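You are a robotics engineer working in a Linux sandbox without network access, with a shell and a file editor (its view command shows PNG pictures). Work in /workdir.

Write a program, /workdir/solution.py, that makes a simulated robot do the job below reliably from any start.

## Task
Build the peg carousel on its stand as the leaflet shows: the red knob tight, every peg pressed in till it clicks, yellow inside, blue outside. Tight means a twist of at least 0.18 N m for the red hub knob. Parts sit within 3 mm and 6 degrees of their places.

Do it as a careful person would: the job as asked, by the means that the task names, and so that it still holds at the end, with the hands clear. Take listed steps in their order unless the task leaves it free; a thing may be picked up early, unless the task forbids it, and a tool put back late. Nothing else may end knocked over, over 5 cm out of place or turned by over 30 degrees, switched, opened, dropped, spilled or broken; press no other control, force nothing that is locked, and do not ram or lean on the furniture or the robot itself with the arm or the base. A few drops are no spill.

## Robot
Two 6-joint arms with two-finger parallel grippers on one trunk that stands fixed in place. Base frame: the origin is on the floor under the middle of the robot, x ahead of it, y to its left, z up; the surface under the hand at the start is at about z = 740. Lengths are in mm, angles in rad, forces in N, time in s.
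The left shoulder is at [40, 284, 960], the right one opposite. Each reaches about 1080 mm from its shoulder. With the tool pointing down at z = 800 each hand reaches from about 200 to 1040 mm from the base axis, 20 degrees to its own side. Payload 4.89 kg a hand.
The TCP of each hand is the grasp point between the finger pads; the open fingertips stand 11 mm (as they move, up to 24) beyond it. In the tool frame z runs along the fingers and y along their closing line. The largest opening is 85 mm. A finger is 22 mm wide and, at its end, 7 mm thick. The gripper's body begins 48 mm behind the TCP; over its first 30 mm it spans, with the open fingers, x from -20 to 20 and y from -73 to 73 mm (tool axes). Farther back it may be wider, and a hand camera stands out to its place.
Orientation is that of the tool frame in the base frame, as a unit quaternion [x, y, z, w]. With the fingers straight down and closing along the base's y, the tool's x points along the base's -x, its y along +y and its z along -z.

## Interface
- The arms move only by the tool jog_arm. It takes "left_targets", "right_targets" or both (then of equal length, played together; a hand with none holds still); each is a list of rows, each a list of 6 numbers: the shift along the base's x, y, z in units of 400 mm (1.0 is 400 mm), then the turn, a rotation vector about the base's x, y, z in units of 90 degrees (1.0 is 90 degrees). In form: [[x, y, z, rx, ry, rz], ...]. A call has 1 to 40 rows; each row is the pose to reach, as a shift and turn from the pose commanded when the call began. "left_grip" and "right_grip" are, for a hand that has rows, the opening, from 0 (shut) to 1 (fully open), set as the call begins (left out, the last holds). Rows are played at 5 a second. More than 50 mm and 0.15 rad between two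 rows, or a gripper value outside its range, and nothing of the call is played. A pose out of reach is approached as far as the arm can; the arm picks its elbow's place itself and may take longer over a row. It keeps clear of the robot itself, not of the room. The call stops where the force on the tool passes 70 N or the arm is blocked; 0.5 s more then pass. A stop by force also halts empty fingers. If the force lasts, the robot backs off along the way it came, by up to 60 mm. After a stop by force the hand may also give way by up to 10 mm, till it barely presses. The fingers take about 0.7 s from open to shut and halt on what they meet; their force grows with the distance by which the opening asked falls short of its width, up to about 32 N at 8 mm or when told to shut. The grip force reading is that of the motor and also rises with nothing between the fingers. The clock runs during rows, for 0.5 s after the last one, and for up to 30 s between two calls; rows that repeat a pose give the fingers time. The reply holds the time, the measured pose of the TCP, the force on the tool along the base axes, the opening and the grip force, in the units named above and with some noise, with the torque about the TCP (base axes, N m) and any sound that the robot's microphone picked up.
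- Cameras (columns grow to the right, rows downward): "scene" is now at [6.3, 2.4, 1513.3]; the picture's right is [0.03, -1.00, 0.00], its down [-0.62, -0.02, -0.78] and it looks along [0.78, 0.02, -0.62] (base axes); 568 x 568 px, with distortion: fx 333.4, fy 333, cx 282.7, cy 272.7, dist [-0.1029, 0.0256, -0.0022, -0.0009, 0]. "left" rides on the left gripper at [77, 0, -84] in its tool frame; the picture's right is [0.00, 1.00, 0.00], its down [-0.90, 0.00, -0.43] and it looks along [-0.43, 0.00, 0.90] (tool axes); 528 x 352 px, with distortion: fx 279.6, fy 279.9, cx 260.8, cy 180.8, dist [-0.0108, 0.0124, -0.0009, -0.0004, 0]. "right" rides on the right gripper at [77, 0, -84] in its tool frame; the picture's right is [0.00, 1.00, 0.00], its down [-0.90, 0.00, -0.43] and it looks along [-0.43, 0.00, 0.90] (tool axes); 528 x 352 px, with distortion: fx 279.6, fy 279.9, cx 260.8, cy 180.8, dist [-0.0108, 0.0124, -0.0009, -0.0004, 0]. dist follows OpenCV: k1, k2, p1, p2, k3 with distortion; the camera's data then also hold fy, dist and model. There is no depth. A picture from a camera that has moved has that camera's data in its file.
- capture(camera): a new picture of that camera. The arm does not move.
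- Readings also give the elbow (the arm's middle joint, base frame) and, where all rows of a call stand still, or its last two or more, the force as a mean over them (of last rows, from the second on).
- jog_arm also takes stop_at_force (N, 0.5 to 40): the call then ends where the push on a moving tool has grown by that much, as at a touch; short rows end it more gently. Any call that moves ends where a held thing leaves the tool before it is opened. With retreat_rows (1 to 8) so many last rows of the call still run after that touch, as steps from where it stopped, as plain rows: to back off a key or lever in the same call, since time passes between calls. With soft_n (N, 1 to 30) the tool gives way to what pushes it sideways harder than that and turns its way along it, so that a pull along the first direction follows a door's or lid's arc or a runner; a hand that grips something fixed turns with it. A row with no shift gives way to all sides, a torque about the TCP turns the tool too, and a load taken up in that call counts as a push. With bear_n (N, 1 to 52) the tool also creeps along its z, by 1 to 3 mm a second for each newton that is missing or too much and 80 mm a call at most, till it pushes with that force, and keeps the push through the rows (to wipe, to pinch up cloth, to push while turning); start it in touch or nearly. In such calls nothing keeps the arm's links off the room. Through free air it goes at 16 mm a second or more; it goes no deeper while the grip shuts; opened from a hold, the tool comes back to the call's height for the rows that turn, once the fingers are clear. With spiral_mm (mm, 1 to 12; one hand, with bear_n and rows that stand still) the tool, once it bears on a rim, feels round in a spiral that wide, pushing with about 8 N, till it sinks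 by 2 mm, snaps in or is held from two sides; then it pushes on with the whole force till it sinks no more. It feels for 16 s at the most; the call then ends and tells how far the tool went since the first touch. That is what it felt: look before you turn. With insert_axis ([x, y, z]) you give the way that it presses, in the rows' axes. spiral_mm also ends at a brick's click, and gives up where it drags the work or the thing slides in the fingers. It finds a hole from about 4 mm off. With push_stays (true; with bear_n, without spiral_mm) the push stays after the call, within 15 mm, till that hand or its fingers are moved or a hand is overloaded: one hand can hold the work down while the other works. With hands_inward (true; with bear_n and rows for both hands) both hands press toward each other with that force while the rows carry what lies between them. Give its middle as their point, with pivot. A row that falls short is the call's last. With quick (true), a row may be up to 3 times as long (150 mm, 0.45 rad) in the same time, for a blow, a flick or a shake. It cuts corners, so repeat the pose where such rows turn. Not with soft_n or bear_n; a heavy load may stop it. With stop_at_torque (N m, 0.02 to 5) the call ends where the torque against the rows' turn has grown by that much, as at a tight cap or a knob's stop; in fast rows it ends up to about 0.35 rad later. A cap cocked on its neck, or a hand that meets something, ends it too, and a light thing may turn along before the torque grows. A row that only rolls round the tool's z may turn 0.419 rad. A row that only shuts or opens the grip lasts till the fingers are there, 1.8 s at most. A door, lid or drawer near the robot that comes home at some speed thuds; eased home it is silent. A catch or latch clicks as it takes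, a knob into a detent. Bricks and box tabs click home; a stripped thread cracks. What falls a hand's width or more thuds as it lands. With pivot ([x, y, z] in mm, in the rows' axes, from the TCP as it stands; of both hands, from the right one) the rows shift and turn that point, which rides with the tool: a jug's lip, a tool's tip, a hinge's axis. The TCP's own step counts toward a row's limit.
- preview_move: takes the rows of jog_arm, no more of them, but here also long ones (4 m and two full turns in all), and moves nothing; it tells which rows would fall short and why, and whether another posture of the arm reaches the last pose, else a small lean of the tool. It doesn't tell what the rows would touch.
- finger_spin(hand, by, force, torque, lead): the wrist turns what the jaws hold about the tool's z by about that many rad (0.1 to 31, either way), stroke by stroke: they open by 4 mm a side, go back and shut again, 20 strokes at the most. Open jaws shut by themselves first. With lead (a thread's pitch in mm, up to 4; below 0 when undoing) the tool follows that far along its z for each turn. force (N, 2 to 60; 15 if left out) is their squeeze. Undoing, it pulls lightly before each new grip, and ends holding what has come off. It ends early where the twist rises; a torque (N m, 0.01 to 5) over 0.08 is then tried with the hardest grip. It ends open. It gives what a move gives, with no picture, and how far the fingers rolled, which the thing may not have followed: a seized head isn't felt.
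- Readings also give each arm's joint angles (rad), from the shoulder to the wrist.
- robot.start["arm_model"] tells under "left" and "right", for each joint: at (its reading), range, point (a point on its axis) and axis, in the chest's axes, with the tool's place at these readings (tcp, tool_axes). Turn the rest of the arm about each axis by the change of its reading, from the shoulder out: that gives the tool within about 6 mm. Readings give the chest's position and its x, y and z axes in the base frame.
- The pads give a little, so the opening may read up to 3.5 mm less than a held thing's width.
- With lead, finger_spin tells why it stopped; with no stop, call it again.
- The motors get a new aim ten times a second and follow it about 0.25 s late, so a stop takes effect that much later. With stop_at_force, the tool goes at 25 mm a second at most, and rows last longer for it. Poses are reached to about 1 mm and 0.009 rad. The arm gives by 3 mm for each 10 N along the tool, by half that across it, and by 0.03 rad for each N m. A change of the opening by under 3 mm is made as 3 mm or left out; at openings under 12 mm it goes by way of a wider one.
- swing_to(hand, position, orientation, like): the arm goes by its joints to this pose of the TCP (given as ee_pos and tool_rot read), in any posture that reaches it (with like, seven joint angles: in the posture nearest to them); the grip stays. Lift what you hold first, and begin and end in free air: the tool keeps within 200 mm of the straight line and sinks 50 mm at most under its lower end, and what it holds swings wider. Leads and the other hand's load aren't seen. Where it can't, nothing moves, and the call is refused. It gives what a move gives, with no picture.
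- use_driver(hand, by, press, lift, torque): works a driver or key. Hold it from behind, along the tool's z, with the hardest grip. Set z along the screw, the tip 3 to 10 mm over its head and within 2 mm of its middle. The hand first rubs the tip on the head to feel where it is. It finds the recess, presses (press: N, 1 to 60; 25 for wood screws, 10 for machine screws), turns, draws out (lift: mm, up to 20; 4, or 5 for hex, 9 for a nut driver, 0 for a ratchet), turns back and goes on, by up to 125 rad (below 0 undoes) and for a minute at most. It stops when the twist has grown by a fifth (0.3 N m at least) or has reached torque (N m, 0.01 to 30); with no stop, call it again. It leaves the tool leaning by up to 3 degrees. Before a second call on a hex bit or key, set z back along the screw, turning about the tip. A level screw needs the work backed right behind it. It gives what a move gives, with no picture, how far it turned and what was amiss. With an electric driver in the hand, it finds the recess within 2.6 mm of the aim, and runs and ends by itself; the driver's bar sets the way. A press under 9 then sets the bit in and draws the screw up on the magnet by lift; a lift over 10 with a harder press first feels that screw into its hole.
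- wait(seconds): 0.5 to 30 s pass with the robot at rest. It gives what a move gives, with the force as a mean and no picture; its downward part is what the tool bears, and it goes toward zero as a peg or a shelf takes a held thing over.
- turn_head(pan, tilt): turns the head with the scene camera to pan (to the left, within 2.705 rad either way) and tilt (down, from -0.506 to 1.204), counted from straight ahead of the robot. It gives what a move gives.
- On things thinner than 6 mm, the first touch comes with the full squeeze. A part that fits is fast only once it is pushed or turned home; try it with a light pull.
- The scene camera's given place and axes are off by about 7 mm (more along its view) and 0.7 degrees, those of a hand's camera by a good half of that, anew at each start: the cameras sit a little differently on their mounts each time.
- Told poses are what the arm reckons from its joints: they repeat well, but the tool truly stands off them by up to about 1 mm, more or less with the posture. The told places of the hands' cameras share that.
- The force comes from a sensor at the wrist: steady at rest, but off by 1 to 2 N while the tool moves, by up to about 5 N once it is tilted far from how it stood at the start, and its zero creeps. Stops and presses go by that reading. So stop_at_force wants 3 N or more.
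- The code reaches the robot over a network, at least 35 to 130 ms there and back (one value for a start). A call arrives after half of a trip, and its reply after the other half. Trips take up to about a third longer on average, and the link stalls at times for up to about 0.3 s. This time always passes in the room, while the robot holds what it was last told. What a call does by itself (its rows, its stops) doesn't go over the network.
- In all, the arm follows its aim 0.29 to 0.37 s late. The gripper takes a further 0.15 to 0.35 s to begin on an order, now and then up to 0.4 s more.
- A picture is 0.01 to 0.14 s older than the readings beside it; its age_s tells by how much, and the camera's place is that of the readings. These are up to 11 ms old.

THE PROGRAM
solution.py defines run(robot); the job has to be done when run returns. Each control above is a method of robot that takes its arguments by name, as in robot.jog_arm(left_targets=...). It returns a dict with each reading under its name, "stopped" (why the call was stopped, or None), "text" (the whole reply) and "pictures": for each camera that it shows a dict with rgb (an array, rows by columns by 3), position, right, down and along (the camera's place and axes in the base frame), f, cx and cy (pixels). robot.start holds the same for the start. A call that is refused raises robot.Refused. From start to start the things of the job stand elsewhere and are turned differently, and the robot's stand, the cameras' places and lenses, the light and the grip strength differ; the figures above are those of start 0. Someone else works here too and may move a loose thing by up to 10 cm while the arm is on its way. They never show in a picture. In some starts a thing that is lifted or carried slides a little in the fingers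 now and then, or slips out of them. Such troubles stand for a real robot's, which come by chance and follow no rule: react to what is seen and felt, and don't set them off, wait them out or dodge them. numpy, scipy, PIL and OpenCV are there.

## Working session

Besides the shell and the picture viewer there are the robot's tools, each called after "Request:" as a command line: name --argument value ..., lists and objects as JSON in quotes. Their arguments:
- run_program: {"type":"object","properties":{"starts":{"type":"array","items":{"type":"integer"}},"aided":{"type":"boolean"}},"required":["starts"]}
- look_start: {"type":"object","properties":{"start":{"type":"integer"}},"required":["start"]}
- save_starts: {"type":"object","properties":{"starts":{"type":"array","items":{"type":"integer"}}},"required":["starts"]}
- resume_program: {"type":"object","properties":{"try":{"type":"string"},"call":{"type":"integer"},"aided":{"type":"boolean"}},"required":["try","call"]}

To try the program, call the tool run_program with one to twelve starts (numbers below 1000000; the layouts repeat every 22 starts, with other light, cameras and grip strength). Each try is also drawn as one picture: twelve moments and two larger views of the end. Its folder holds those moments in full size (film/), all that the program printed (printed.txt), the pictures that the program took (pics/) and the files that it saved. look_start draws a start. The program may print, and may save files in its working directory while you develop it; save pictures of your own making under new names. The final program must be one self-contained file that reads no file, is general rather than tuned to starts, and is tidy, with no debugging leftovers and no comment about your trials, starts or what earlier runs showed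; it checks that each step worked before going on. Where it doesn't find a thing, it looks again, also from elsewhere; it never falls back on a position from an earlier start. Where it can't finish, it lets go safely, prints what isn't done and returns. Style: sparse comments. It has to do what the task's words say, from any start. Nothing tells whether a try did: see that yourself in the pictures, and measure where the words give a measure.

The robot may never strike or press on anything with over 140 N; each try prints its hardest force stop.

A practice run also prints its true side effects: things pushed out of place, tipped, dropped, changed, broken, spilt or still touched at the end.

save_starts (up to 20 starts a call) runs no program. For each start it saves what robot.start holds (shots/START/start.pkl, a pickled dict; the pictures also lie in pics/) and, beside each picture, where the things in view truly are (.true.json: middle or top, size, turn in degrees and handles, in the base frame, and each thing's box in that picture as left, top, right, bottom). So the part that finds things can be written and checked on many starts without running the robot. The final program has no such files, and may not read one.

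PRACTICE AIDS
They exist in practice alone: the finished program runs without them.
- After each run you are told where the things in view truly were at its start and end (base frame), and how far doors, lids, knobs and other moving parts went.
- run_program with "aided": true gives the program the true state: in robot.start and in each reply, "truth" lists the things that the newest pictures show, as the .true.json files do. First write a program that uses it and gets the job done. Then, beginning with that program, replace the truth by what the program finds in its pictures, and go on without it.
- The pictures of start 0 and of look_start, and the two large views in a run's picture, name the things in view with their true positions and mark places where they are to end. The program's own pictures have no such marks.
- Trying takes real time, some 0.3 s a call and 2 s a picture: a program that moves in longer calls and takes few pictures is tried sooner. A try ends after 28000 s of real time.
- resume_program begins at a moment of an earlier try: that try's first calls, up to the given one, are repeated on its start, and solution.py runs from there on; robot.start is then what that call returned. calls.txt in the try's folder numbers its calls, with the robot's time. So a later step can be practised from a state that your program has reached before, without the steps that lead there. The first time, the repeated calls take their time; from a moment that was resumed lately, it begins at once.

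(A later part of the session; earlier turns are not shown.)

```bash
cd /workdir && ls && ls dev runs | head -100 && wc -l src/*.py && cat dev/mk.sh
```

```text
dev
pics
runs
shots
solution.py
src
start0
dev:
base.py
cal.pkl
cal0.py
chord.py
clean.py
click.py
data.py
drop.py
e1.py
e2.py
e3.py
e4.py
e5.py
e6.py
e7.py
ends.py
ev.sh
face.py
fitstand.py
fmap.py
go.py
grips.py
hubs.pkl
inj.sh
jit.py
kin.py
knobtest.py
late.py
lg.sh
mc.py
mk.sh
pics.py
res.py
res.sh
show.py
stress.py
stretch.py
study.py
study2.py
sub.py
sum.py
survey.py
t1.py
t10.py
t11.py
t12.py
t13.py
t14.py
t15.py
t2.py
t3.py
t4.py
t5.py
t6.py
t7.py
t8.py
t9.py
trace.py
twist.py
unused.py
updisc.py
upto_disc.py
v.py
vis0.py
x0.npy

runs:
002_start1
003_start0
004_start0
005_start0
006_start1
006_start12
006_start14
006_start16
006_start18
006_start19
006_start2
006_start3
006_start5
006_start7
006_start8
006_start9
007_start19
008_start19
009_start19
010_start0
010_start19
011_start1
011_start12
011_start16
011_start3
011_start5
011_start8
012_start12
013_start3
013_start5
013_start7
014_start10
  324 src/10_geometry.py
   92 src/20_view.py
  172 src/30_fit.py
  132 src/40_spot.py
   92 src/45_hand.py
  206 src/46_bench.py
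  327 src/47_plan.py
  362 src/50_job.py
  226 src/60_steps.py
 1933 total
#!/bin/bash
# usage: mk.sh [extra dev files]
cd /workdir; cat src/[0-9]*.py "$@" > solution.py; python3 -m py_compile solution.py && wc -l solution.py; rm -rf __pycache__
```

```bash
cd /workdir && cat src/50_job.py
```

```text
# How far above its seat a part meets its pin, post or hole, and how far once it has gone on or in.
MOUTH = {"arm": PIN_TOP, "disc": POST_TOP - DISC_SEAT, "knob": POST_TOP - KNOB_SEAT + 1, "peg": STEM}
ENTERED = {"arm": 2.5, "disc": 2.5, "knob": 10.0, "peg": 8.0}


def has_entered(part, goal):
    offset = part.pose[:3, 3] - goal[:3, 3]
    return np.hypot(*offset[:2]) < 4 and abs(offset[2]) < ENTERED[part.kind] and gap_between(part.pose, goal)[1] < 0.22


def leeway(part):
    """How far a resting part may be off its known pose."""
    return 4, 4, 0, 0, 0, 0.05 if part.kind == "arm" or part.rest else 0


class Worker:
    """Looking, travelling and handling, common to all steps of the job."""

    def __init__(self, robot):
        self.robot = robot
        self.hands = [Hand(robot, side) for side in ("left", "right")]
        self.bench = self.planner = None

    def travel(self, hand, goal, opening=None):
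        """Goes to a pose, with the fingers no wider on the way than need be."""
        widening = 0 if opening is None else opening - hand.opening
        if widening < -2:
            hand.set_opening(opening)
        path = self.planner.route(hand, goal)
        if path is None:
            raise Setback(f"the {hand.side} hand has no clear way")
        if not hand.play(path) or gap_between(hand.pose, goal)[0] > 5:
            hand.aim = hand.pose
            hand.check_hold()
            raise Setback(f"the {hand.side} hand was stopped on its way")
        if widening > 2:
            hand.set_opening(opening)

    def park(self, hand):
        if gap_between(hand.aim, Planner.parked(hand))[0] > 5:
            self.travel(hand, Planner.parked(hand))

    def make_way_for(self, hand):
        self.park(self.hands[self.hands[0] is hand])

    def nearer_hand(self, point):
        return min(self.hands, key=lambda hand: np.linalg.norm(point - hand.kin.shoulder))

    def look_at(self, point, distance, hand=None, **wishes):
        """A list with one view of a point, or with none if no hand can be brought there."""
        hand = hand or self.nearer_hand(point)
        self.make_way_for(hand)
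        for pose in itertools.islice(self.planner.viewpoints(hand, point, distance, **wishes), 5):
            if self.planner.route(hand, pose) is not None:
                self.travel(hand, pose, 85)
                return [hand.look()]
        return []

    def look_round(self, point, distance):
        views = []
        for yaw in (-70, 0, 70):
            views += self.look_at(point, distance, yaw=yaw * DEG, unlike=views)
        return views

    def look_aside(self, hand):
        """A view from a little to one side, or None if there is no room."""
        balls, obstacles = hand.load(), self.planner.obstacles(hand)
        for up, aside in itertools.product((0, 25), (22, -22)):
            pose = shifted(hand.aim, aside * hand.aim[:3, 1] + up * UP)
            if hand.kin.reaches(pose) and hand.room(pose, balls, obstacles) > 4 and hand.line(pose, 12):
                return hand.look()
        return None

    def find_stand(self):
        views = [View(self.robot.start["pictures"][hand.side], hand.pose, hand.opening) for hand in self.hands]
        for (x, y, yaw), (hand, side) in itertools.product(((620, 400, 0), (620, 330, -0.7), (520, 520, 0.7)),
                                                           zip(self.hands, (1, -1))):
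            place, score = spot_stand(views)
            if score > 0.4:
                self.bench = Bench(frame(place))
                self.planner = Planner(self.bench, self.hands)
                return
            hand.play(hand.kin.sweep(hand.aim, tool_pose((x, side * y, 1150), side * yaw, 40 * DEG)))
            views.append(hand.look())
        raise Setback("the stand is not to be seen")

    def calibrate(self, hand):
        """Finds the stand's pose, and how this hand's camera sits and shows colours."""
        stand, views = self.bench.stand, []
        for distance, yaw, lean, aside in ((300, 0, -20, 0.3), (300, -50, 0, -0.3), (220, -105, 0, 0.15),
                                           (210, 0, 10, 0.0), (300, 50, 0, 0.3), (220, 105, 0, -0.15)):
            views += self.look_at(stand.middle, distance, hand, yaw=yaw * DEG, lean=lean * DEG, aside=aside, firm=3)
        if len(views) < 3:
            raise Setback(f"the {hand.side} hand cannot get a look at the stand")
        mount, pose, share = calibrate(views, frame(spot_stand(views)[0]))
        if share < 0.5:
            raise Setback("the stand is not where it seemed to be")
        hand.mount, hand.gain = mount, hand.gain * white_balance(views, pose)
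        if self.bench.fitted("arm"):
            self.bench.move(stand, flat(*pose[:3, 3], yaw_of(stand.pose)))
            return
        far_right = self.bench.facing - 30 * DEG
        yaw = far_right + wrap(hub_yaw(views, pose) - far_right, 60 * DEG)
        stand.pose, _ = fit_pose(lambda at, reach: [shape_edges(view, at, LUGS, "lug", reach) for view in views],
                                 pose @ flat(0, 0, 0, yaw), (0, 0, 0, 0, 0, 0.05), (2, 1.5))
        for view in views:
            view.rgb *= np.float32(white_balance([view], pose))
            self.bench.map_ground(view)

    def around_stand(self, bearings, radius):
        angles = self.bench.facing + np.array(bearings) * DEG
        return [self.bench.stand.middle + (radius * np.cos(a), radius * np.sin(a), -STAND_HEIGHT) for a in angles]

    def survey(self, point, hand=None):
        views = self.look_at(np.r_[point[:2], TABLE], 330, hand, firm=0.15)
        for view in views:
            self.bench.notice(view)
        return views

    def get_bearings(self):
        if not self.bench:
            self.find_stand()
        for hand, side in zip(self.hands[::-1], (-1, 1)):
            self.calibrate(hand)
            for point in self.around_stand(side * np.array([115, 85, 50]), 310):
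                self.survey(point, hand)
        self.bench.find_leaflet()
        self.search([block.middle for block in self.bench.all("block")])

    def search(self, likely):
        """Looks at these places, then all round, till every part is accounted for."""
        bench = self.bench
        points = [bench.stand.middle, *self.around_stand((-140, -100, -65, -30, 30, 65, 100, 140, 180), 260),
                  *self.around_stand((125, 95, 65, 40, -40, -65, -95, -125), 450),
                  *self.around_stand((-60, -100, -140, 180, 140, 100, 60), 135)]
        if likely:
            points.sort(key=lambda point: np.linalg.norm(point - likely[0]))
        for point in likely + points:
            overview = self.survey(point) if bench.missing() else []
            for sort in bench.missing() if overview else ():
                spot = bench.spot_stray(overview, *sort) if sort in bench.missing() else None
                views = [] if spot is None else self.look_round(spot[:3, 3], 240)
                for view in views:
                    bench.notice(view)
                if views and sort in bench.missing():
                    bench.notice_stray(views, *sort, spot)
        bench.doubted.clear()

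    def find_again(self, thing):
        self.bench.doubt(thing)
        self.search([thing.middle])

    def refit_stand(self, views):
        stand = self.bench.stand
        masks = [self.bench.hidden(view, stand) for view in views]
        pose, share = fit_pose(lambda at, reach: [ring_edges(v, at, reach, mask) for v, mask in zip(views, masks)],
                               stand.pose, (5, 5, 0, 0, 0, 0))
        if share < 0.35:
            raise Setback("the stand is not where it was", stand)
        self.bench.move(stand, pose)

    def refit_block(self, view):
        """Finds the block's pose anew, and returns the change."""
        block = self.bench.all("block")[0]
        pose, share = self.bench.fit([view], block, (5, 5, 0, 0, 0, 0.05), (9, 5, 3, 2))
        change = pose @ inverse(block.pose) if share > 0.7 else np.eye(4)
        self.bench.move(block, change @ block.pose)
        return change

    def approach(self, way):
        """Puts the open fingers round a part, after a last look at it."""
        hand, part, grasp = way.hand, way.part, way.grasp
        self.make_way_for(hand)
        self.travel(hand, backed(part.pose @ grasp, part.kind), opening_for(part))
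        view = hand.look()
        if self.bench.in_view(view, part) > 0.3:
            pose, share = self.bench.fit([view], part, leeway(part), (9, 5, 3, 2), frame(part.middle))
            if share < (0.4 if part.rest else 0.55):
                raise Setback(f"the {part.name} is not where it was", part)
            part.pose = pose
        hand.line(backed(part.pose @ grasp, part.kind))
        if not hand.line(part.pose @ grasp, stop_at_force=6):
            if gap_between(hand.pose, part.pose @ grasp)[0] > 2.5:
                raise Setback(f"the fingers met something beside the {part.name}", part)
            hand.line(shifted(hand.pose, 1.5 * UP))

    def pick(self, way):
        hand, part = way.hand, way.part
        self.approach(way)
        hand.set_opening(0)
        if not -4 < hand.opening - WIDTH[part.kind] < 6:
            raise Setback(f"the fingers did not close on the {part.name}", part)
        across = hand.pose[:3, 1]
        part.pose = shifted(part.pose, (hand.pose[:3, 3] - part.middle) @ across * across)
        pose, share = self.bench.fit([hand.look()], part, leeway(part), axes=frame(part.middle))
        part.pose = pose if share > 0.55 else part.pose
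        hand.take(part)

    def pick_by_rim(self, way):
        hand, disc = way.hand, way.part
        self.approach(way)
        at_rim = hand.aim
        hand.line(shifted(at_rim, 11 * unit(at_rim[:3, 2] * (1, 1, 0))), stop_at_force=6)
        hand.set_opening(0)
        hand.line(shifted(at_rim, 45 * UP), stop_at_force=20)
        disc.pose = hand.pose @ inverse(way.grasp) @ LEVERED
        hand.take(disc)
        hand.check_hold()

    @staticmethod
    def lift(hand):
        if not hand.line(shifted(hand.aim, LIFT[hand.held.kind] * UP), stop_at_force=20):
            part, hand.held = hand.held, None
            raise Setback(f"the {part.name} did not come up", part)

    def check_grip(self, hand, view):
        """Finds how the held part sits in the fingers now."""
        part = hand.held
        hand.check_hold()
        pose, share = self.bench.fit([view], part, (0.5, 0.5, 0, 0, 0, 0), (3, 2))
        if share < 0.75:
            pads = hand.pose @ flat(0, 0, 12)
            slid, better = self.bench.fit([view], part, (3, 0.3, 5, 0.005, 0.1, 0.005), (12, 8, 5, 3, 2), pads)
            pose = slid if better > share + 0.15 else pose
        part.pose = pose
        hand.take(part)

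    @staticmethod
    def lower(hand, goal, force=5):
        """Lowers the held part till it touches, and returns how far above the goal that is."""
        hand.line(hand.over(goal, -9), stop_at_force=force)
        hand.check_hold()
        return hand.held.pose[2, 3] - goal[2, 3]

    def slip_on(self, hand, goal):
        """Lowers the held part into or onto its seat, feeling round if it stops on the rim."""
        part = hand.held
        hand.line(hand.over(goal, MOUTH[part.kind] + 3))
        if all(self.lower(hand, goal) > ENTERED[part.kind] for _ in range(2)):
            hand.play([hand.aim] * 2, bear_n=6, spiral_mm=3, insert_axis=[0, 0, -1])
            hand.ease()
            if hand.is_empty() or part.pose[2, 3] - goal[2, 3] > ENTERED[part.kind]:
                hand.line(hand.over(goal, LIFT[part.kind]), 8)
                raise Setback(f"the {part.name} did not go in")

    def tap_in(self, hand, hole):
        """Feels for a hole of the block by tapping with the held peg, since a spiral would drag the block along."""
        aside = hand.aim[:3, 1]
        taps = sorted(itertools.product(range(-6, 7, 2), (0, -1.5, 1.5)), key=lambda tap: np.hypot(tap[0], 3 * tap[1]))
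        for x, y in taps[:13]:
            spot = shifted(hole, x * np.cross(aside, UP) + y * aside)
            hand.line(hand.over(spot, LIFT["peg"]))
            if self.lower(hand, spot) < 7:
                return
            hand.line(hand.over(spot, LIFT["peg"]))
        raise Setback(f"the {hand.held.name} did not go into the block")

    @staticmethod
    def let_go(hand):
        kind, hand.held = hand.held.kind, None
        one_finger_below = abs(hand.pose[2, 1]) > 0.4
        hand.set_opening(hand.opening + 3.5 if one_finger_below else OPEN[kind])
        hand.line(backed(hand.aim, kind), 12)

    def set_down(self, hand, spot):
        part = hand.held
        self.travel(hand, hand.over(spot, LIFT[part.kind]))
        view = hand.look()
        self.check_grip(hand, view)
        if part.kind == "peg" and not part.rest:
            spot = self.refit_block(view) @ spot
            self.tap_in(hand, spot)
        else:
            self.lower(hand, spot, 4)
        self.let_go(hand)
        part.pose = spot

    def shift(self, way):
        """Takes a part to a resting place, if there is a way, and tells whether it did."""
        if way:
            fallen, goal = way.part.rest, way.goal
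            if fallen and way.part.kind == "disc":
                self.pick_by_rim(way)
                goal = goal @ LEVERED
            else:
                self.pick(way)
            self.lift(way.hand)
            self.set_down(way.hand, goal)
            if fallen and way.part.kind != "peg":
                self.find_again(way.part)
        return bool(way)

    def touch(self, thing, point, hands=None):
        """Brings shut fingertips down on a point of a thing. Returns the hand, and how far above the point it is."""
        points = [apply(thing.pose, point)]
        for hand, pose in (self.planner.touches(points, [thing], hands) or self.planner.touches(points, [thing]))[:1]:
            self.make_way_for(hand)
            self.travel(hand, shifted(pose, 2 * HOVER * UP), 0)
            if not hand.line(shifted(pose, -HOVER * UP), stop_at_force=4):
                return hand, hand.pose[2, 3] - pose[2, 3]
        raise Setback(f"the {thing.name} is not to be felt in its place", thing)

    def drag(self, part):
        """Slides a part, or the block it stands in, a little way with the fingertips, and tells whether it did."""
        plan = self.planner.drag(part)
        if plan:
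            thing, hand, start, pull, pushes = plan
            self.make_way_for(hand)
            self.travel(hand, shifted(start, HOVER * UP), 0)
            if pushes:
                if hand.line(start, stop_at_force=5):
                    hand.line(shifted(start, pull), stop_at_force=12)
            elif not hand.line(shifted(start, -5 * UP), stop_at_force=3):
                pressed = shifted(hand.pose, -(5 if thing.kind == "block" else 2) * UP)
                hand.play([pressed, *straight(pressed, shifted(pressed, pull), 5)], stop_at_force=30)
            hand.line(shifted(hand.pose, HOVER * UP))
            self.bench.move(thing, shifted(thing.pose, pull))
            thing.dragged += pull
            self.find_again(part)
        return bool(plan)

    def put_away(self, hand):
        """Sets the held part down where there is room, or else on what lies below it."""
        part, balls, obstacles = hand.held, hand.load(), self.planner.obstacles(hand)

        def suits(spot):
            down, up = (hand.over(spot, height) for height in (0, LIFT[part.kind]))
            return (hand.kin.reaches(np.array([down, up]), 0.05).all() and hand.room(up, balls, obstacles) > 4
                    and hand.room(down, gripper_balls(OPEN[part.kind]), obstacles) > 0)

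        with suppress(Setback, StopIteration):
            self.set_down(hand, next(filter(suits, self.planner.resting_places(part, RESTS[part.kind][part.rest]))))
        if hand.held and not hand.is_empty():
            hand.line(shifted(hand.aim, (TABLE - hand.aim[2, 3]) * UP), stop_at_force=4)
            self.let_go(hand)

    def free_hands(self):
        """Empties the hands and takes them out from among the things. Returns the parts that they had."""
        parts = [hand.held for hand in self.hands if hand.held]
        for hand in self.hands:
            if hand.held and not hand.is_empty():
                self.put_away(hand)
            if hand.held:
                self.bench.things.remove(hand.held)
                hand.held = None
            if hand.room(hand.pose, hand.load(), self.planner.obstacles(hand)) < 6:
                hand.ease()
                hand.set_opening(hand.opening + 5)
                hand.line(backed(hand.aim, "peg"), 10)
        return parts

    def recover(self, doubted):
        parts = self.free_hands()
        if doubted is self.bench.stand:
            self.calibrate(self.nearer_hand(doubted.middle))
        elif doubted:
            parts.append(doubted)
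        for part in parts:
            self.bench.doubt(part)
        self.search([part.middle for part in parts])
```

```bash
cd /workdir && cat src/30_fit.py src/45_hand.py; cat dev/clean.py dev/grips.py
```

```text
def find_edges(view, image, pixels, normals, reach, least):
    """Where the image falls most steeply along each normal, and whether it falls enough."""
    steps = np.arange(-reach - 1, reach + 1.01, 0.25)
    line = pixels[:, None] + steps[:, None] * normals[:, None]
    values = view.pick(image, line)
    fall = values[:, :-6] - values[:, 6:]
    best, rows = fall.argmax(1), np.arange(len(fall))
    inner = np.clip(best, 1, fall.shape[1] - 2)
    before, peak, after = (fall[rows, inner + k] for k in (-1, 0, 1))
    offset = steps[inner + 3] + 0.125 * (before - after) / np.minimum(before - 2 * peak + after, -1e-6)
    found = pixels + offset[:, None] * normals
    clear = [view.pick(view.clear, found + k * normals) > 0.99 for k in (-1.5, 1.5)]
    return found, (best == inner) & (peak > least) & clear[0] & clear[1]


class Edges:
    """Points of a model, each matched to an edge in one view."""

    def __init__(self, view, image, pose, points, normals, reach, least):
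        self.view, self.sought = view, len(points)
        found, good = points[:, :2], np.zeros(len(points), bool)
        if len(points):
            found, good = find_edges(view, image, view.project(apply(pose, points)), normals, reach, least)
        self.points, self.normals, self.found = points[good], normals[good], found[good]

    def misses(self, pose):
        return ((self.view.project(apply(pose, self.points)) - self.found) * self.normals).sum(1)


def ring_edges(view, pose, reach, hidden=0):
    eye, round_ = apply(inverse(pose), view.eye), circle(1, 0, n=90)
    points = np.vstack([radius * round_ for radius in RING_EDGES])
    outward = np.vstack([sign * round_ for sign in (-1, 1, -1, 1)])
    points[((eye - points) * outward).sum(1) > 0, 2] = -RING_HEIGHT
    here, beside, out = (view.project(apply(pose, points + d)) for d in (0, np.cross(outward, UP), outward))
    normals = unit((beside - here)[:, ::-1] * (1, -1))
    normals *= -np.sign(((out - here) * normals).sum(1))[:, None]
    seen = view.pick(view.clear - hidden, here) > 0.99
    return Edges(view, view.rgb[..., 0], pose, points[seen], normals[seen], reach, 15)


def outline(view, pose, shape):
    """Points along the outline of a convex shape, with their pixels and outward normals."""
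    pixels = view.project(apply(pose, shape))
    order = cv2.convexHull(np.float32(pixels), returnPoints=False)[:, 0]
    order = np.append(order, order[0])
    sides = np.diff(pixels[order], axis=0)
    along = np.r_[0, np.cumsum(np.linalg.norm(sides, axis=1))]
    at = np.arange(0.5, along[-1], np.clip(along[-1] / 60, 1.5, 5))
    side = np.searchsorted(along, at) - 1
    nearness = 1 / np.maximum((apply(pose, shape[order]) - view.eye) @ view.pose[:3, 2], 1)
    points = np.stack([np.interp(at, along, c * nearness) for c in shape[order].T], -1)
    points /= np.interp(at, along, nearness)[:, None]
    return points, view.project(apply(pose, points)), unit(sides[side][:, ::-1] * (1, -1))


def shape_edges(view, pose, shapes, colour, reach, hidden=0):
    """Matches the joint outline of convex shapes. hidden is a mask of what stands in front."""
    covered = np.maximum(1 - view.clear, hidden)
    for shape in shapes if len(shapes) > 1 else ():
        view.paint(covered, apply(pose, shape), 1)
    points, pixels, normals = map(np.vstack, zip(*(outline(view, pose, shape) for shape in shapes)))
    keep = np.zeros(0, bool)
    if len(points):
        keep = (view.pick(covered, pixels + 2 * normals) < 0.3) & (view.pick(view.clear, pixels) > 0.99)
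    return Edges(view, view.tone(colour), pose, points[keep], normals[keep], reach, 12)


def slab(half_x, half_y, z, x=0.0):
    return box_points((x - half_x, x + half_x), (-half_y, half_y), (z,))


LOBES = np.vstack([circle(3.8, z, x, n=16) for x in (-13.3, 13.3) for z in (6.3, 17)])
BODIES = {kind: [corners(solid) for solid in solids] for kind, solids in SOLIDS.items()}
BODIES["knob"] = [corners(prism(0, 0, 14.9, 6, KNOB_HEIGHT)), corners(prism(0, 0, 9, 0, 6))]
BODIES["knob"] += [apply(pose, LOBES) for pose in turned_round(np.eye(4), 8)[:4]]
BODIES["peg"] = [np.vstack([slab(half, 6, z) for half, z in ((8.4, 17), (6.7, 45), (5.2, 62), (3, 75.3))]),
                 corners(prism(0, 0, 6.3, STEM, 14)), corners(prism(0, 0, 3, 0, STEM))]
# What shows of an upright part, where that is not its whole body.
FACES = {
    "arm": [circle(8.9, EYE_HEIGHT), slab(65.5, 6, 12, 65.5)]
    + [circle(7.6, SOCKET_HEIGHT, x) for x in SOCKETS.values()],
    "peg": BODIES["peg"][:2],
}
HOLES = {
    "arm": [circle(3.5, EYE_HEIGHT)] + [circle(3.3, SOCKET_HEIGHT - 1, x) for x in SOCKETS.values()],
    "disc": [circle(4.7, DISC_HEIGHT)],
}
MARKS = {
    "arm": np.linspace((8, 0, 9), (124, 0, 9), 30),
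    "disc": np.vstack([circle(40, 3), circle(26, 3, n=16)]),
    "knob": circle(10, 15),
    "peg": np.linspace((0, 0, 20), (0, 0, 72), 20),
    "block": box_points(np.linspace(-90, 90, 7), np.linspace(-72, 72, 6), (BLOCK_HEIGHT,)),
}
LUGS = [apply(flat(0, 0, LUG_TOP, (30 + 60 * k) * DEG), np.c_[LUG_OUTLINE, np.zeros(5)]) for k in range(6)]


def thing_edges(thing, view, pose, reach, hidden):
    bodies = BODIES[thing.kind]
    if pose[2, 2] < 0.7:
        return [shape_edges(view, pose, bodies, thing.colour, reach, hidden)]
    edges = [shape_edges(view, pose, FACES.get(thing.kind, bodies), thing.colour, reach, hidden)]
    if thing.kind in HOLES:
        edges.append(shape_edges(view, pose, HOLES[thing.kind], "hole", reach, hidden))
    return edges


def softened(misses, scale):
    return np.sign(misses) * scale * np.sqrt(np.log1p((misses / scale) ** 2))


def fit_pose(match, pose, give, reaches=(5, 3, 2), axes=None):
    """Moves a pose till the edges that match(pose, reach) finds agree with it.

    give is how far it may be off along and about some axes, by default the base's, through its origin.
    Returns the pose, and the share of the edges sought that lie where it says.
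    """
    before = frame(pose[:3, 3]) if axes is None else axes
    free = np.diag(np.array(give, float))[np.nonzero(give)]
    after, x = inverse(before) @ pose, np.zeros(len(free))

    def moved(x):
        return before @ frame(*(x @ free).reshape(2, 3)) @ after

    def misses(x):
        at = moved(x)
        return np.concatenate([e.misses(at) for e in edges])

    for reach in reaches:
        edges = match(moved(x), reach)
        if sum(len(e.points) for e in edges) < 12:
            return pose, 0.0
        x = least_squares(lambda x: np.r_[softened(misses(x), reach / 4), x], x, xtol=1e-4, ftol=1e-4).x
    return moved(x), (abs(misses(x)) < 1.3).sum() / sum(e.sought for e in edges)


def calibrate(views, stand):
    """The camera's mount and the stand's place that make these views agree, and how well they do."""
    def placed(x):
        for view in views:
            view.remount(x[3:] / (1, 1, 1, 300, 300, 300))
        return shifted(stand, x[:3])

    def misses(x):
        pose = placed(x)
        return np.concatenate([e.misses(pose) for e in edges])

    x = np.zeros(9)
    for reach in (14, 14, 8, 4, 2, 2):
        pose = placed(x)
        edges = [ring_edges(view, pose, reach) for view in views]
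        x = least_squares(lambda x: np.r_[softened(misses(x), reach / 5), 5 * x[2], 0.1 * x[3:]], x).x
    share = (abs(misses(x)) < 1.3).sum() / max(1, sum(e.sought for e in edges))
    return x[3:] / (1, 1, 1, 300, 300, 300), placed(x), share


def hub_yaw(views, stand):
    """The direction of a slot, from the six bright lugs between the slots."""
    points = stand[:3, 3] + np.stack([circle(radius, LUG_TOP, n=360) for radius in range(38, 43)])
    brightness = sum(view.sample(view.tone("lug"), points)[0].mean(0) for view in views)
    return np.angle(-brightness @ np.exp(6j * DEG * np.arange(360))) / 6


def white_balance(views, stand):
    """Channel gains that give the stand's wood its usual hue."""
    points = apply(stand, np.stack([circle(radius, -RING_HEIGHT) for radius in (70, 115, 135)]))
    samples = [view.sample(view.rgb, points) for view in views]
    gain = WOOD / np.median(np.vstack([rgb[seen] for rgb, seen in samples]), axis=0)
    return gain / gain.mean()


class Setback(Exception):
    """A step did not work, but may on another try. thing is what may not be where it was thought to be."""

    def __init__(self, what, thing=None):
        super().__init__(what)
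        self.thing = thing


class Hand:
    def __init__(self, robot, side):
        self.robot, self.side, self.kin = robot, side, Kinematics(side)
        self.mount, self.gain = np.zeros(6), 1.0
        self.held = self.grip = None
        self.clicks = 0
        self.read(robot.start)
        self.aim = self.pose

    def read(self, reply):
        turn = Rotation.from_quat(reply[f"{self.side}_tool_rot"]).as_rotvec()
        self.pose = frame(reply[f"{self.side}_ee_pos"], turn)
        self.opening = reply[f"{self.side}_opening"]
        self.force = np.array(reply[f"{self.side}_wrist_force"], float)
        self.stopped = reply.get("stopped") or ""
        self.clicks += any(line.startswith("heard") and "snap" in line for line in reply.get("text", "").splitlines())
        if self.held:
            self.held.pose = self.pose @ self.grip

    def call(self, control, **arguments):
        try:
            self.read(getattr(self.robot, control)(**arguments))
        except self.robot.Refused as refusal:
            raise Setback(f"the {self.side} arm refused a move: {refusal}") from refusal

    def play(self, path, opening=None, **options):
        """Runs through poses, and tells whether it got to the end."""
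        if opening is not None:
            options[f"{self.side}_grip"] = float(np.clip(opening / 85, 0, 1))
        for first in range(0, len(path), 22):
            poses = np.array(path[first:first + 22])
            rows = np.c_[(poses[:, :3, 3] - self.aim[:3, 3]) / 400, turn_between(self.aim, poses) / (np.pi / 2)]
            self.call("jog_arm", **{f"{self.side}_targets": rows.tolist()}, **options)
            if self.stopped or "bear_n" in options:
                self.aim = self.pose
                return not self.stopped
            # Rows count from the commanded pose, which the measured one scatters about while the tool is unloaded.
            shift, turn = self.pose[:3, 3] - poses[-1, :3, 3], turn_between(poses[-1], self.pose)
            trust = 0.3 * (not options and np.linalg.norm(self.force) < 3.5)
            self.aim = shifted(poses[-1], trust * shift)
            self.aim[:3, :3] = frame(turn=trust * turn)[:3, :3] @ self.aim[:3, :3]
        return True

    def spin(self, by, **options):
        self.call("finger_spin", hand=self.side, by=by, **options)
        self.aim = self.pose

    def line(self, goal, step=20.0, **options):
        return self.play(straight(self.aim, goal, step), **options)

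    def set_opening(self, opening):
        self.play([self.aim], opening)

    def ease(self):
        """Takes the load off the tool by asking it to stay where it is."""
        self.line(shifted(self.pose, np.clip(self.force * 0.03, -1, 1)))

    def take(self, thing):
        self.held, self.grip = thing, inverse(self.pose) @ thing.pose

    def is_empty(self):
        return self.opening < 2

    def check_hold(self):
        if self.held and self.is_empty():
            raise Setback(f"the {self.held.name} has slipped out")

    def over(self, goal, height):
        """The tool's pose with the held part that high above a goal."""
        return shifted(goal, height * UP) @ inverse(self.grip)

    def look(self):
        picture = self.robot.capture(camera=self.side)["pictures"][self.side]
        return View(picture, self.pose, self.opening, self.mount, self.gain)

    def load(self):
        """The gripper and what it holds, as balls in the tool frame."""
        balls = gripper_balls(self.opening)
        return np.vstack([balls, carried(self.grip, BALLS[self.held.kind])]) if self.held else balls

    def room(self, T, balls, obstacles):
        return min(obstacles.room(carried(T, balls)), obstacles.room(self.kin.links(T)))
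exec(open('/workdir/dev/data.py').read())
def cview(run,n,hands,opening):
    b=glob.glob(f'/workdir/runs/{run}/pics/{n:03d}_*t.png')[0][:-4]; p=json.load(open(b+'.json')); p['rgb']=cv2.imread(b+'.png')[...,::-1]
    v=View(p); C=frame(CAMERA_PLACE); C[:3,:3]=np.array([(0,1,0),(-.9026,0,-.4305),CAMERA_AXIS]).T
    m,g,_=hands[b.endswith('right')]; return View(p,v.told@inverse(C),opening,m,g)
def zoom(v,things,p,half=60,scale=3):
    im=cv2.resize(np.clip(v.rgb*1.3,0,255).astype(np.uint8),None,fx=scale,fy=scale,interpolation=cv2.INTER_CUBIC)
    for t in things:
        for sh in BODIES[t.kind]:
            px=(v.project(apply(t.pose,sh))+0.5)*scale-0.5; cv2.polylines(im,[cv2.convexHull(np.round(px*8).astype(np.int32))],True,(255,0,255),1,cv2.LINE_AA,3)
    c=np.round(v.project(np.array(p))*scale).astype(int); h=half*scale; im=np.pad(im,((h,h),(h,h),(0,0)))
    return np.ascontiguousarray(im[c[1]:c[1]+2*h,c[0]+h//3:c[0]+2*h-h//3][::-1,::-1])
# all views with a held part, from traced runs
exec(open('/workdir/dev/clean.py').read())
import os
def cases():
    for d in sorted(glob.glob('/workdir/runs/0[1-4]*')):
        run=d.split('/')[-1]
        if not os.path.exists(d+'/views.pkl') or int(run[:3])<13: continue
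        try: R=rec(run); rview(run,list(R)[0])
        except Exception: continue
        for n,e in R.items():
            if e.get('held'): yield run,n,e
def setup(run,n,e):
    T=[Thing(k,p,c) for k,c,p,_ in e['things']]; B=Bench(T[0].pose); B.things=[B.stand]+T[1:]
    t=min([t for t in T if t.kind==e['held'][0]],key=lambda t:gap_between(t.pose,e['held'][2])[0]); return B,t,rview(run,n)
if __name__=='__main__':
    out=[]
    for run,n,e in cases():
        B,t,v=setup(run,n,e); p,s=B.fit([v],t,(.5,.5,0,0,0,0),(3,2)); q,s2=p,0
        if s<0.75: q,s2=B.fit([v],t,(3,0.3,5,0.005,0.1,0.005),(12,8,5,3,2),v.tool@flat(0,0,12))
        out.append((run,n,t.name,s,s2,(q-t.pose)[:3,3]@v.tool[:3,:3],(turn_between(t.pose,q)@v.tool[:3,1])/DEG,np.arcsin(v.tool[2,0])/-DEG))
    pickle.dump(out,open('/tmp/grips.pkl','wb')); print(len(out))
    for o in out:
        if o[3]<0.75: print(*o[:3],'%.2f %.2f'%o[3:5],o[5].round(1),'rot %.0f lean %.0f'%o[6:],'ACCEPT'*int(o[4]>o[3]+.15))
```

```bash
cd /workdir && cat src/60_steps.py; sed -n 1,110p src/46_bench.py
```

```text
SEATS = {
    ("arm", "white"): [pose @ flat(PIN_CIRCLE, 0, ARM_SEAT) for pose in turned_round(np.eye(4), 6)],
    ("disc", "teal"): turned_round(flat(0, 0, DISC_SEAT), 16),
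    ("knob", "red"): turned_round(flat(0, 0, KNOB_SEAT), 16),
    **{("peg", colour): turned_round(flat(x, 0, SOCKET_HEIGHT - STEM), 2) for colour, x in SOCKETS.items()},
}
KNOB_TORQUE, KNOB_PITCH = 0.3, 1.25
HARDEST_PRESS = 50.0


class Job(Worker):
    def persist(self, step, *arguments):
        setback = None
        for _ in range(7):
            try:
                if setback and self.bench:
                    self.recover(setback.thing)
                return step(*arguments)
            except Setback as latest:
                print(f"Setback: {latest}.")
                setback = latest
        raise setback

    def fetch(self, sort, goals):
        """Grips a loose part so that it can be taken to one of these poses, moving it first if need be."""
        bench, planner, upright = self.bench, self.planner, sort[0] == "knob"

        def rank(way):
            # What lies on top goes first, and so do pegs that the growing carousel would hem in.
            distance = min(np.linalg.norm(way.part.middle - bench.stand.middle), 270)
            return way.cost - 10 * way.part.middle[2] + (distance if way.part.kind == "peg" else 0)

        for _ in range(12):
            parts = sorted(bench.loose(*sort), key=lambda part: np.linalg.norm(part.middle[:2]))
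            if any(self.shift(planner.righting(part)) for part in parts if part.rest):
                continue
            standing = [part for part in parts if not part.rest]
            ways = [planner.carry(part, [goal for goal in goals if has_entered(part, goal)] or goals, upright)
                    for part in standing]
            if any(ways):
                way = min(filter(None, ways), key=rank)
                self.pick(way)
                return way
            if not (any(self.shift(planner.stopover(part, goals, upright)) for part in standing)
                    or any(self.shift(planner.clearing(part)) for part in parts) or any(map(self.drag, parts))):
                break
        raise Setback(f"no {sort[1]} {sort[0]} can be found and reached", next(iter(bench.loose(*sort)), None))

    def fit_part(self, sort):
        bench, kind = self.bench, sort[0]
        bases = bench.fitted("arm") if kind == "peg" else [bench.stand]
        vacant = [(base, seat) for base, seat in itertools.product(bases, SEATS[sort])
                  if all(gap_between(base.pose @ seat, part.pose)[0] > 10 for part in bench.fitted(kind))]
        goals = [base.pose @ seat for base, seat in vacant]
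        way = self.fetch(sort, goals)
        hand, part = way.hand, way.part
        base, seat = next(place for place, goal in zip(vacant, goals) if goal is way.goal)
        if not has_entered(part, way.goal):
            self.lift(hand)
            self.travel(hand, hand.over(way.goal, LIFT[kind]))
            view = hand.look()
            if kind == "peg" and bench.in_view(view, base, circle(7, STEM) + seat[:3, 3]) < 0.7:
                view = self.look_aside(hand) or view
            self.check_grip(hand, view)
            self.refit_stand([view])
            if kind == "peg":
                self.refit_arm([view], base)
            self.slip_on(hand, base.pose @ seat)
        if kind == "peg":
            self.click_in(hand, base, seat)
        elif kind == "knob":
            self.tighten(hand, base.pose @ seat)
        else:
            self.leave(hand, base.pose @ seat)
        part.pose, part.fitted_to = base.pose @ seat, base

    def leave(self, hand, goal):
        """Lets the held part go, and sees that it stays at its goal."""
        part = hand.held
        self.let_go(hand)
        part.pose, view = goal, hand.look()
        pose, share = self.bench.fit([view], part, (2, 2, 0, 0, 0, 0.03), yaws=(0, -3, 3))
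        if share < 0.5 or gap_between(pose, goal)[0] > 2.8:
            raise Setback(f"the {part.name} does not sit in its place", part)
        if part.kind == "arm" and self.bench.socket_shade(view, part) < 0.15:
            self.feel_face(hand, part)

    def feel_face(self, hand, arm):
        """Feels for the step from an arm's beam up to its sockets."""
        heights = []
        for x in (36, SOCKETS["yellow"]):
            heights.append(self.touch(arm, (x, 0, SOCKET_HEIGHT), [hand])[1])
            hand.line(shifted(hand.pose, 2 * HOVER * UP))
        if heights[1] - heights[0] < 1.6:
            arm.pose = arm.pose @ frame(SOCKET_HEIGHT * UP, (np.pi, 0, 0))
            raise Setback(f"the {arm.name} lies upside down")

    def tighten(self, hand, seat):
        knob, hand.held = hand.held, None
        height = knob.pose[2, 3] - seat[2, 3]
        for _ in range(9):
            hand.spin(12.5, torque=KNOB_TORQUE, lead=KNOB_PITCH)
            tight = "torque asked" in hand.stopped
            knob.pose = shifted(seat, max(height - 2, 0) * UP)
            knob.pose, share = self.bench.fit([hand.look()], knob, (0.2, 0.2, 5, 0, 0, 0), (8, 5, 3, 2))
            height = knob.pose[2, 3] - seat[2, 3]
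            if share < 0.3:
                raise Setback("the red knob has come off its post", knob)
            if tight and height < 2.5:
                hand.line(backed(hand.aim, "knob"), 12)
                return
            place = seat[:3, 3] + (max(height + 2, 4.5) + fingertip(WIDTH["knob"])) * UP
            hand.line(shifted(hand.aim, place - hand.aim[:3, 3]), opening=OPEN["knob"])
            if tight:
                # It binds before it is home: ease it off, and turn it on again.
                hand.spin(-1.5, lead=-KNOB_PITCH)
        raise Setback("the red knob does not get tight", knob)

    @staticmethod
    def press(hand, lowest):
        """Presses down till it clicks, and tells whether it did."""
        clicks = hand.clicks
        for _ in range(14):
            if hand.clicks > clicks or hand.force[2] > HARDEST_PRESS or hand.pose[2, 3] < lowest:
                break
            hand.line(shifted(hand.aim, -2.5 * UP))
        if hand.clicks > clicks and hand.force[2] < 15:
            hand.line(shifted(hand.aim, -2.5 * UP))
        hand.ease()
        return hand.clicks > clicks

    def click_in(self, hand, arm, seat):
        peg = hand.held
        clicked = self.press(hand, hand.over(arm.pose @ seat, -5)[2, 3])
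        if clicked:
            self.straighten(hand, arm, seat)
        self.let_go(hand)
        if not clicked:
            self.push_home(peg, arm.pose @ seat)

    def push_home(self, peg, goal):
        """Presses on a peg's top, where the grip alone could not make it click."""
        peg.pose = goal
        hand, height = self.touch(peg, (0, 0, PEG_HEIGHT))
        home = shifted(hand.pose, -height * UP)
        has_clicked = abs(height) < 1.8 and sum(each.clicks for each in self.hands) > len(self.bench.fitted("peg"))
        is_home = self.press(hand, home[2, 3] - 3) or has_clicked
        hand.line(shifted(home, 2 * HOVER * UP), 10)
        if not is_home:
            raise Setback(f"the {peg.name} does not click", peg)

    def slot_of(self, arm):
        slots = self.bench.stand.pose @ np.array(SEATS["arm", "white"])
        return min(slots, key=lambda slot: gap_between(slot, arm.pose)[0])

    def refit_arm(self, views, arm):
        """Finds how an arm is turned within the play of its slot."""
        turned = wrap(yaw_of(arm.pose) - yaw_of(self.slot_of(arm))) / DEG
        pose, share = self.bench.fit(views, arm, (0.3, 0.3, 0, 0, 0, 0.03), yaws=(0, *(np.arange(-4, 5, 2) - turned)))
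        if share > 0.6:
            self.bench.move(arm, pose)

    def straighten(self, hand, arm, seat):
        """Swings an arm to the middle of its slot by the held peg, which sits in it."""
        slot, peg = self.slot_of(arm), hand.held.pose
        shift = ((slot @ seat)[:3, 3] - peg[:3, 3]) @ slot[:3, 1] * slot[:3, 1]
        turn = wrap(yaw_of(slot) - yaw_of(peg), np.pi)
        hand.line(frame(peg[:3, 3] + shift, turn * UP) @ frame(-peg[:3, 3]) @ hand.pose, 3, stop_at_force=15)
        self.bench.move(arm, slot)

    def inspect(self):
        """Looks the carousel over, sets crooked arms straight, and tells whether all was as it should be."""
        bench = self.bench
        views = self.look_round(bench.stand.middle, 280)
        self.refit_stand(views)
        for arm in bench.fitted("arm"):
            self.refit_arm(views, arm)
        for peg in bench.fitted("peg"):
            shown = [bench.shows(view, peg, peg.colour) for view in views if bench.in_view(view, peg) > 0.7]
            if len(shown) > 1 and max(shown) < 0.15:
                raise Setback(f"a {peg.name} has come out", peg)
        for peg in bench.fitted("peg", "blue"):
            arm = peg.fitted_to
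            if gap_between(arm.pose, self.slot_of(arm))[1] > 1.0 * DEG and (way := self.planner.carry(peg, [peg.pose])):
                seat = inverse(arm.pose) @ peg.pose
                self.pick(way)
                self.straighten(way.hand, arm, seat)
                self.let_go(way.hand)
                peg.pose = arm.pose @ seat
                return False
        return True

    def undone(self):
        fitted = {sort: len(self.bench.fitted(*sort)) if self.bench else 0 for sort in STOCK}
        return {sort: count - fitted[sort] for sort, count in STOCK.items() if fitted[sort] < count}

    def build(self):
        self.persist(self.get_bearings)
        for _ in range(12):
            for sort, count in self.undone().items():
                if sort[0] == "peg":
                    self.persist(self.inspect)
                for _ in range(count):
                    self.persist(self.fit_part, sort)
            if self.persist(self.inspect) and not self.undone():
                return
        raise Setback("an arm stays crooked in its slot")

    def stand_clear(self):
        if self.bench:
            self.free_hands()
            for hand in self.hands:
                self.park(hand)


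def run(robot):
    job, faults = Job(robot), []
    for step in (job.build, job.stand_clear):
        try:
            step()
        except Exception as fault:
            faults.append(str(fault))
    faults += [f"{count} x {colour} {kind} not fitted" for (kind, colour), count in job.undone().items()]
    print(f"Not done: {'; '.join(faults)}." if faults else "The carousel is built.")


STOCK = {("arm", "white"): 6, ("disc", "teal"): 1, ("knob", "red"): 1, ("peg", "yellow"): 6, ("peg", "blue"): 6}


class Bench:
    """What is known of the things on the table. Doubted ones count only as obstacles."""

    def __init__(self, stand):
        self.stand = Thing("stand", stand, "wood")
        self.things, self.doubted = [self.stand], []
        self.grid = level_grid(stand[:2, 3], 640, 4.0, TABLE)
        self.bare, self.paper = np.zeros((2, *self.grid.shape[:2]), np.float32)
        self.facing = np.arctan2(stand[1, 3], stand[0, 3])

    def all(self, kind, colour=None):
        return [t for t in self.things if t.kind == kind and colour in (None, t.colour)]

    def loose(self, kind, colour=None):
        return [t for t in self.all(kind, colour) if not t.fitted_to]

    def fitted(self, kind, colour=None):
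        return [t for t in self.all(kind, colour) if t.fitted_to]

    def missing(self):
        return [sort for sort, count in STOCK.items() if len(self.all(*sort)) < count]

    def doubt(self, thing):
        if thing in self.things:
            self.things.remove(thing)
            self.doubted.append(thing)

    def riders(self, base):
        if base.kind == "block":
            return [peg for peg in map(self.peg_in, self.holes()) if peg]
        return [t for t in self.things if t.fitted_to is base]

    def move(self, base, pose):
        """Gives a thing a new pose, along with what it carries."""
        for thing in self.riders(base):
            self.move(thing, pose @ inverse(base.pose) @ thing.pose)
        base.pose = pose

    def holes(self):
        return [block.pose @ flat(x, y, BLOCK_HEIGHT - STEM) for block in self.all("block") for x, y in BLOCK_HOLES]

    def peg_in(self, hole):
        return next((peg for peg in self.all("peg") if not peg.rest and gap_between(peg.pose, hole)[0] < 10), None)

    def map_ground(self, view):
        for ground, name in ((self.bare, "table"), (self.paper, "white")):
            mask, seen = view.sample(view.masks[name], self.grid)
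            np.maximum(ground, cv2.blur(mask * seen, (3, 3)), out=ground)

    def on_bare_table(self, points, margin):
        inside = cv2.distanceTransform(np.uint8(self.bare > 0.7), cv2.DIST_L2, 5) * 4.0
        return View.pick(inside, (points - self.grid[0, 0])[..., 1::-1] / 4.0) > margin

    def find_leaflet(self):
        pose = spot_leaflet(self.grid, self.paper * (1 - self.bare), self.bare, self.facing)
        if pose is not None:
            self.things.append(Thing("leaflet", pose, "white"))

    @staticmethod
    def cover(view, things, spare=1):
        """A mask of where these things show."""
        mask = np.zeros_like(view.clear)
        for thing in things:
            for body in BODIES[thing.kind]:
                points = apply(thing.pose, body)
                if ((points - view.eye) @ view.pose[:3, 2]).mean() > 20:
                    view.paint(mask, points, 1)
        return cv2.dilate(mask, np.ones((2 * spare + 1,) * 2, np.uint8))

    def hidden(self, view, thing):
        """A mask of what may stand between the camera and a thing."""
        def in_front(other):
            nearer = np.hypot(*(other.middle - view.eye)[:2]) < np.hypot(*(thing.middle - view.eye)[:2]) - 8
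            rise = other.middle[2] - thing.middle[2]
            return rise > (-40 if nearer and other.kind == thing.kind == "peg" else 6)

        return self.cover(view, [other for other in self.things if other is not thing and in_front(other)])

    def fit(self, views, thing, give, reaches=(5, 3, 2), axes=None, yaws=(0,)):
        """The pose near its known one that agrees best with these views, and how well it does."""
        masks = [self.hidden(view, thing) for view in views]
        if thing.kind == "knob" and not thing.rest:
            give, yaws = (*give[:5], 0.3), (0, -15, 15)

        def match(pose, reach):
            return [e for view, mask in zip(views, masks) for e in thing_edges(thing, view, pose, reach, mask)]

        fits = [fit_pose(match, thing.pose @ flat(0, 0, 0, yaw * DEG), give, reaches, axes) for yaw in yaws]
        return max(fits, key=lambda fit: fit[1])

    def in_view(self, view, thing, marks=None):
        marks = MARKS[thing.kind] if marks is None else marks
        hidden, seen = view.sample(self.hidden(view, thing), apply(thing.pose, marks))
        return (seen & (hidden < 0.5)).mean()

    @staticmethod
    def shows(view, thing, colour):
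        mask, seen = view.sample(view.masks[colour], apply(thing.pose, MARKS[thing.kind]))
        return (mask * seen).mean()

    @staticmethod
    def face_agrees(view, thing):
        """Whether holes show as the pose has it: an arm's sockets go right through, the knob's hole is below."""
        def hole_at(x, top):
            rings = (apply(thing.pose, circle(radius, top * upright, x)) for radius in (1.5, 5.5))
```

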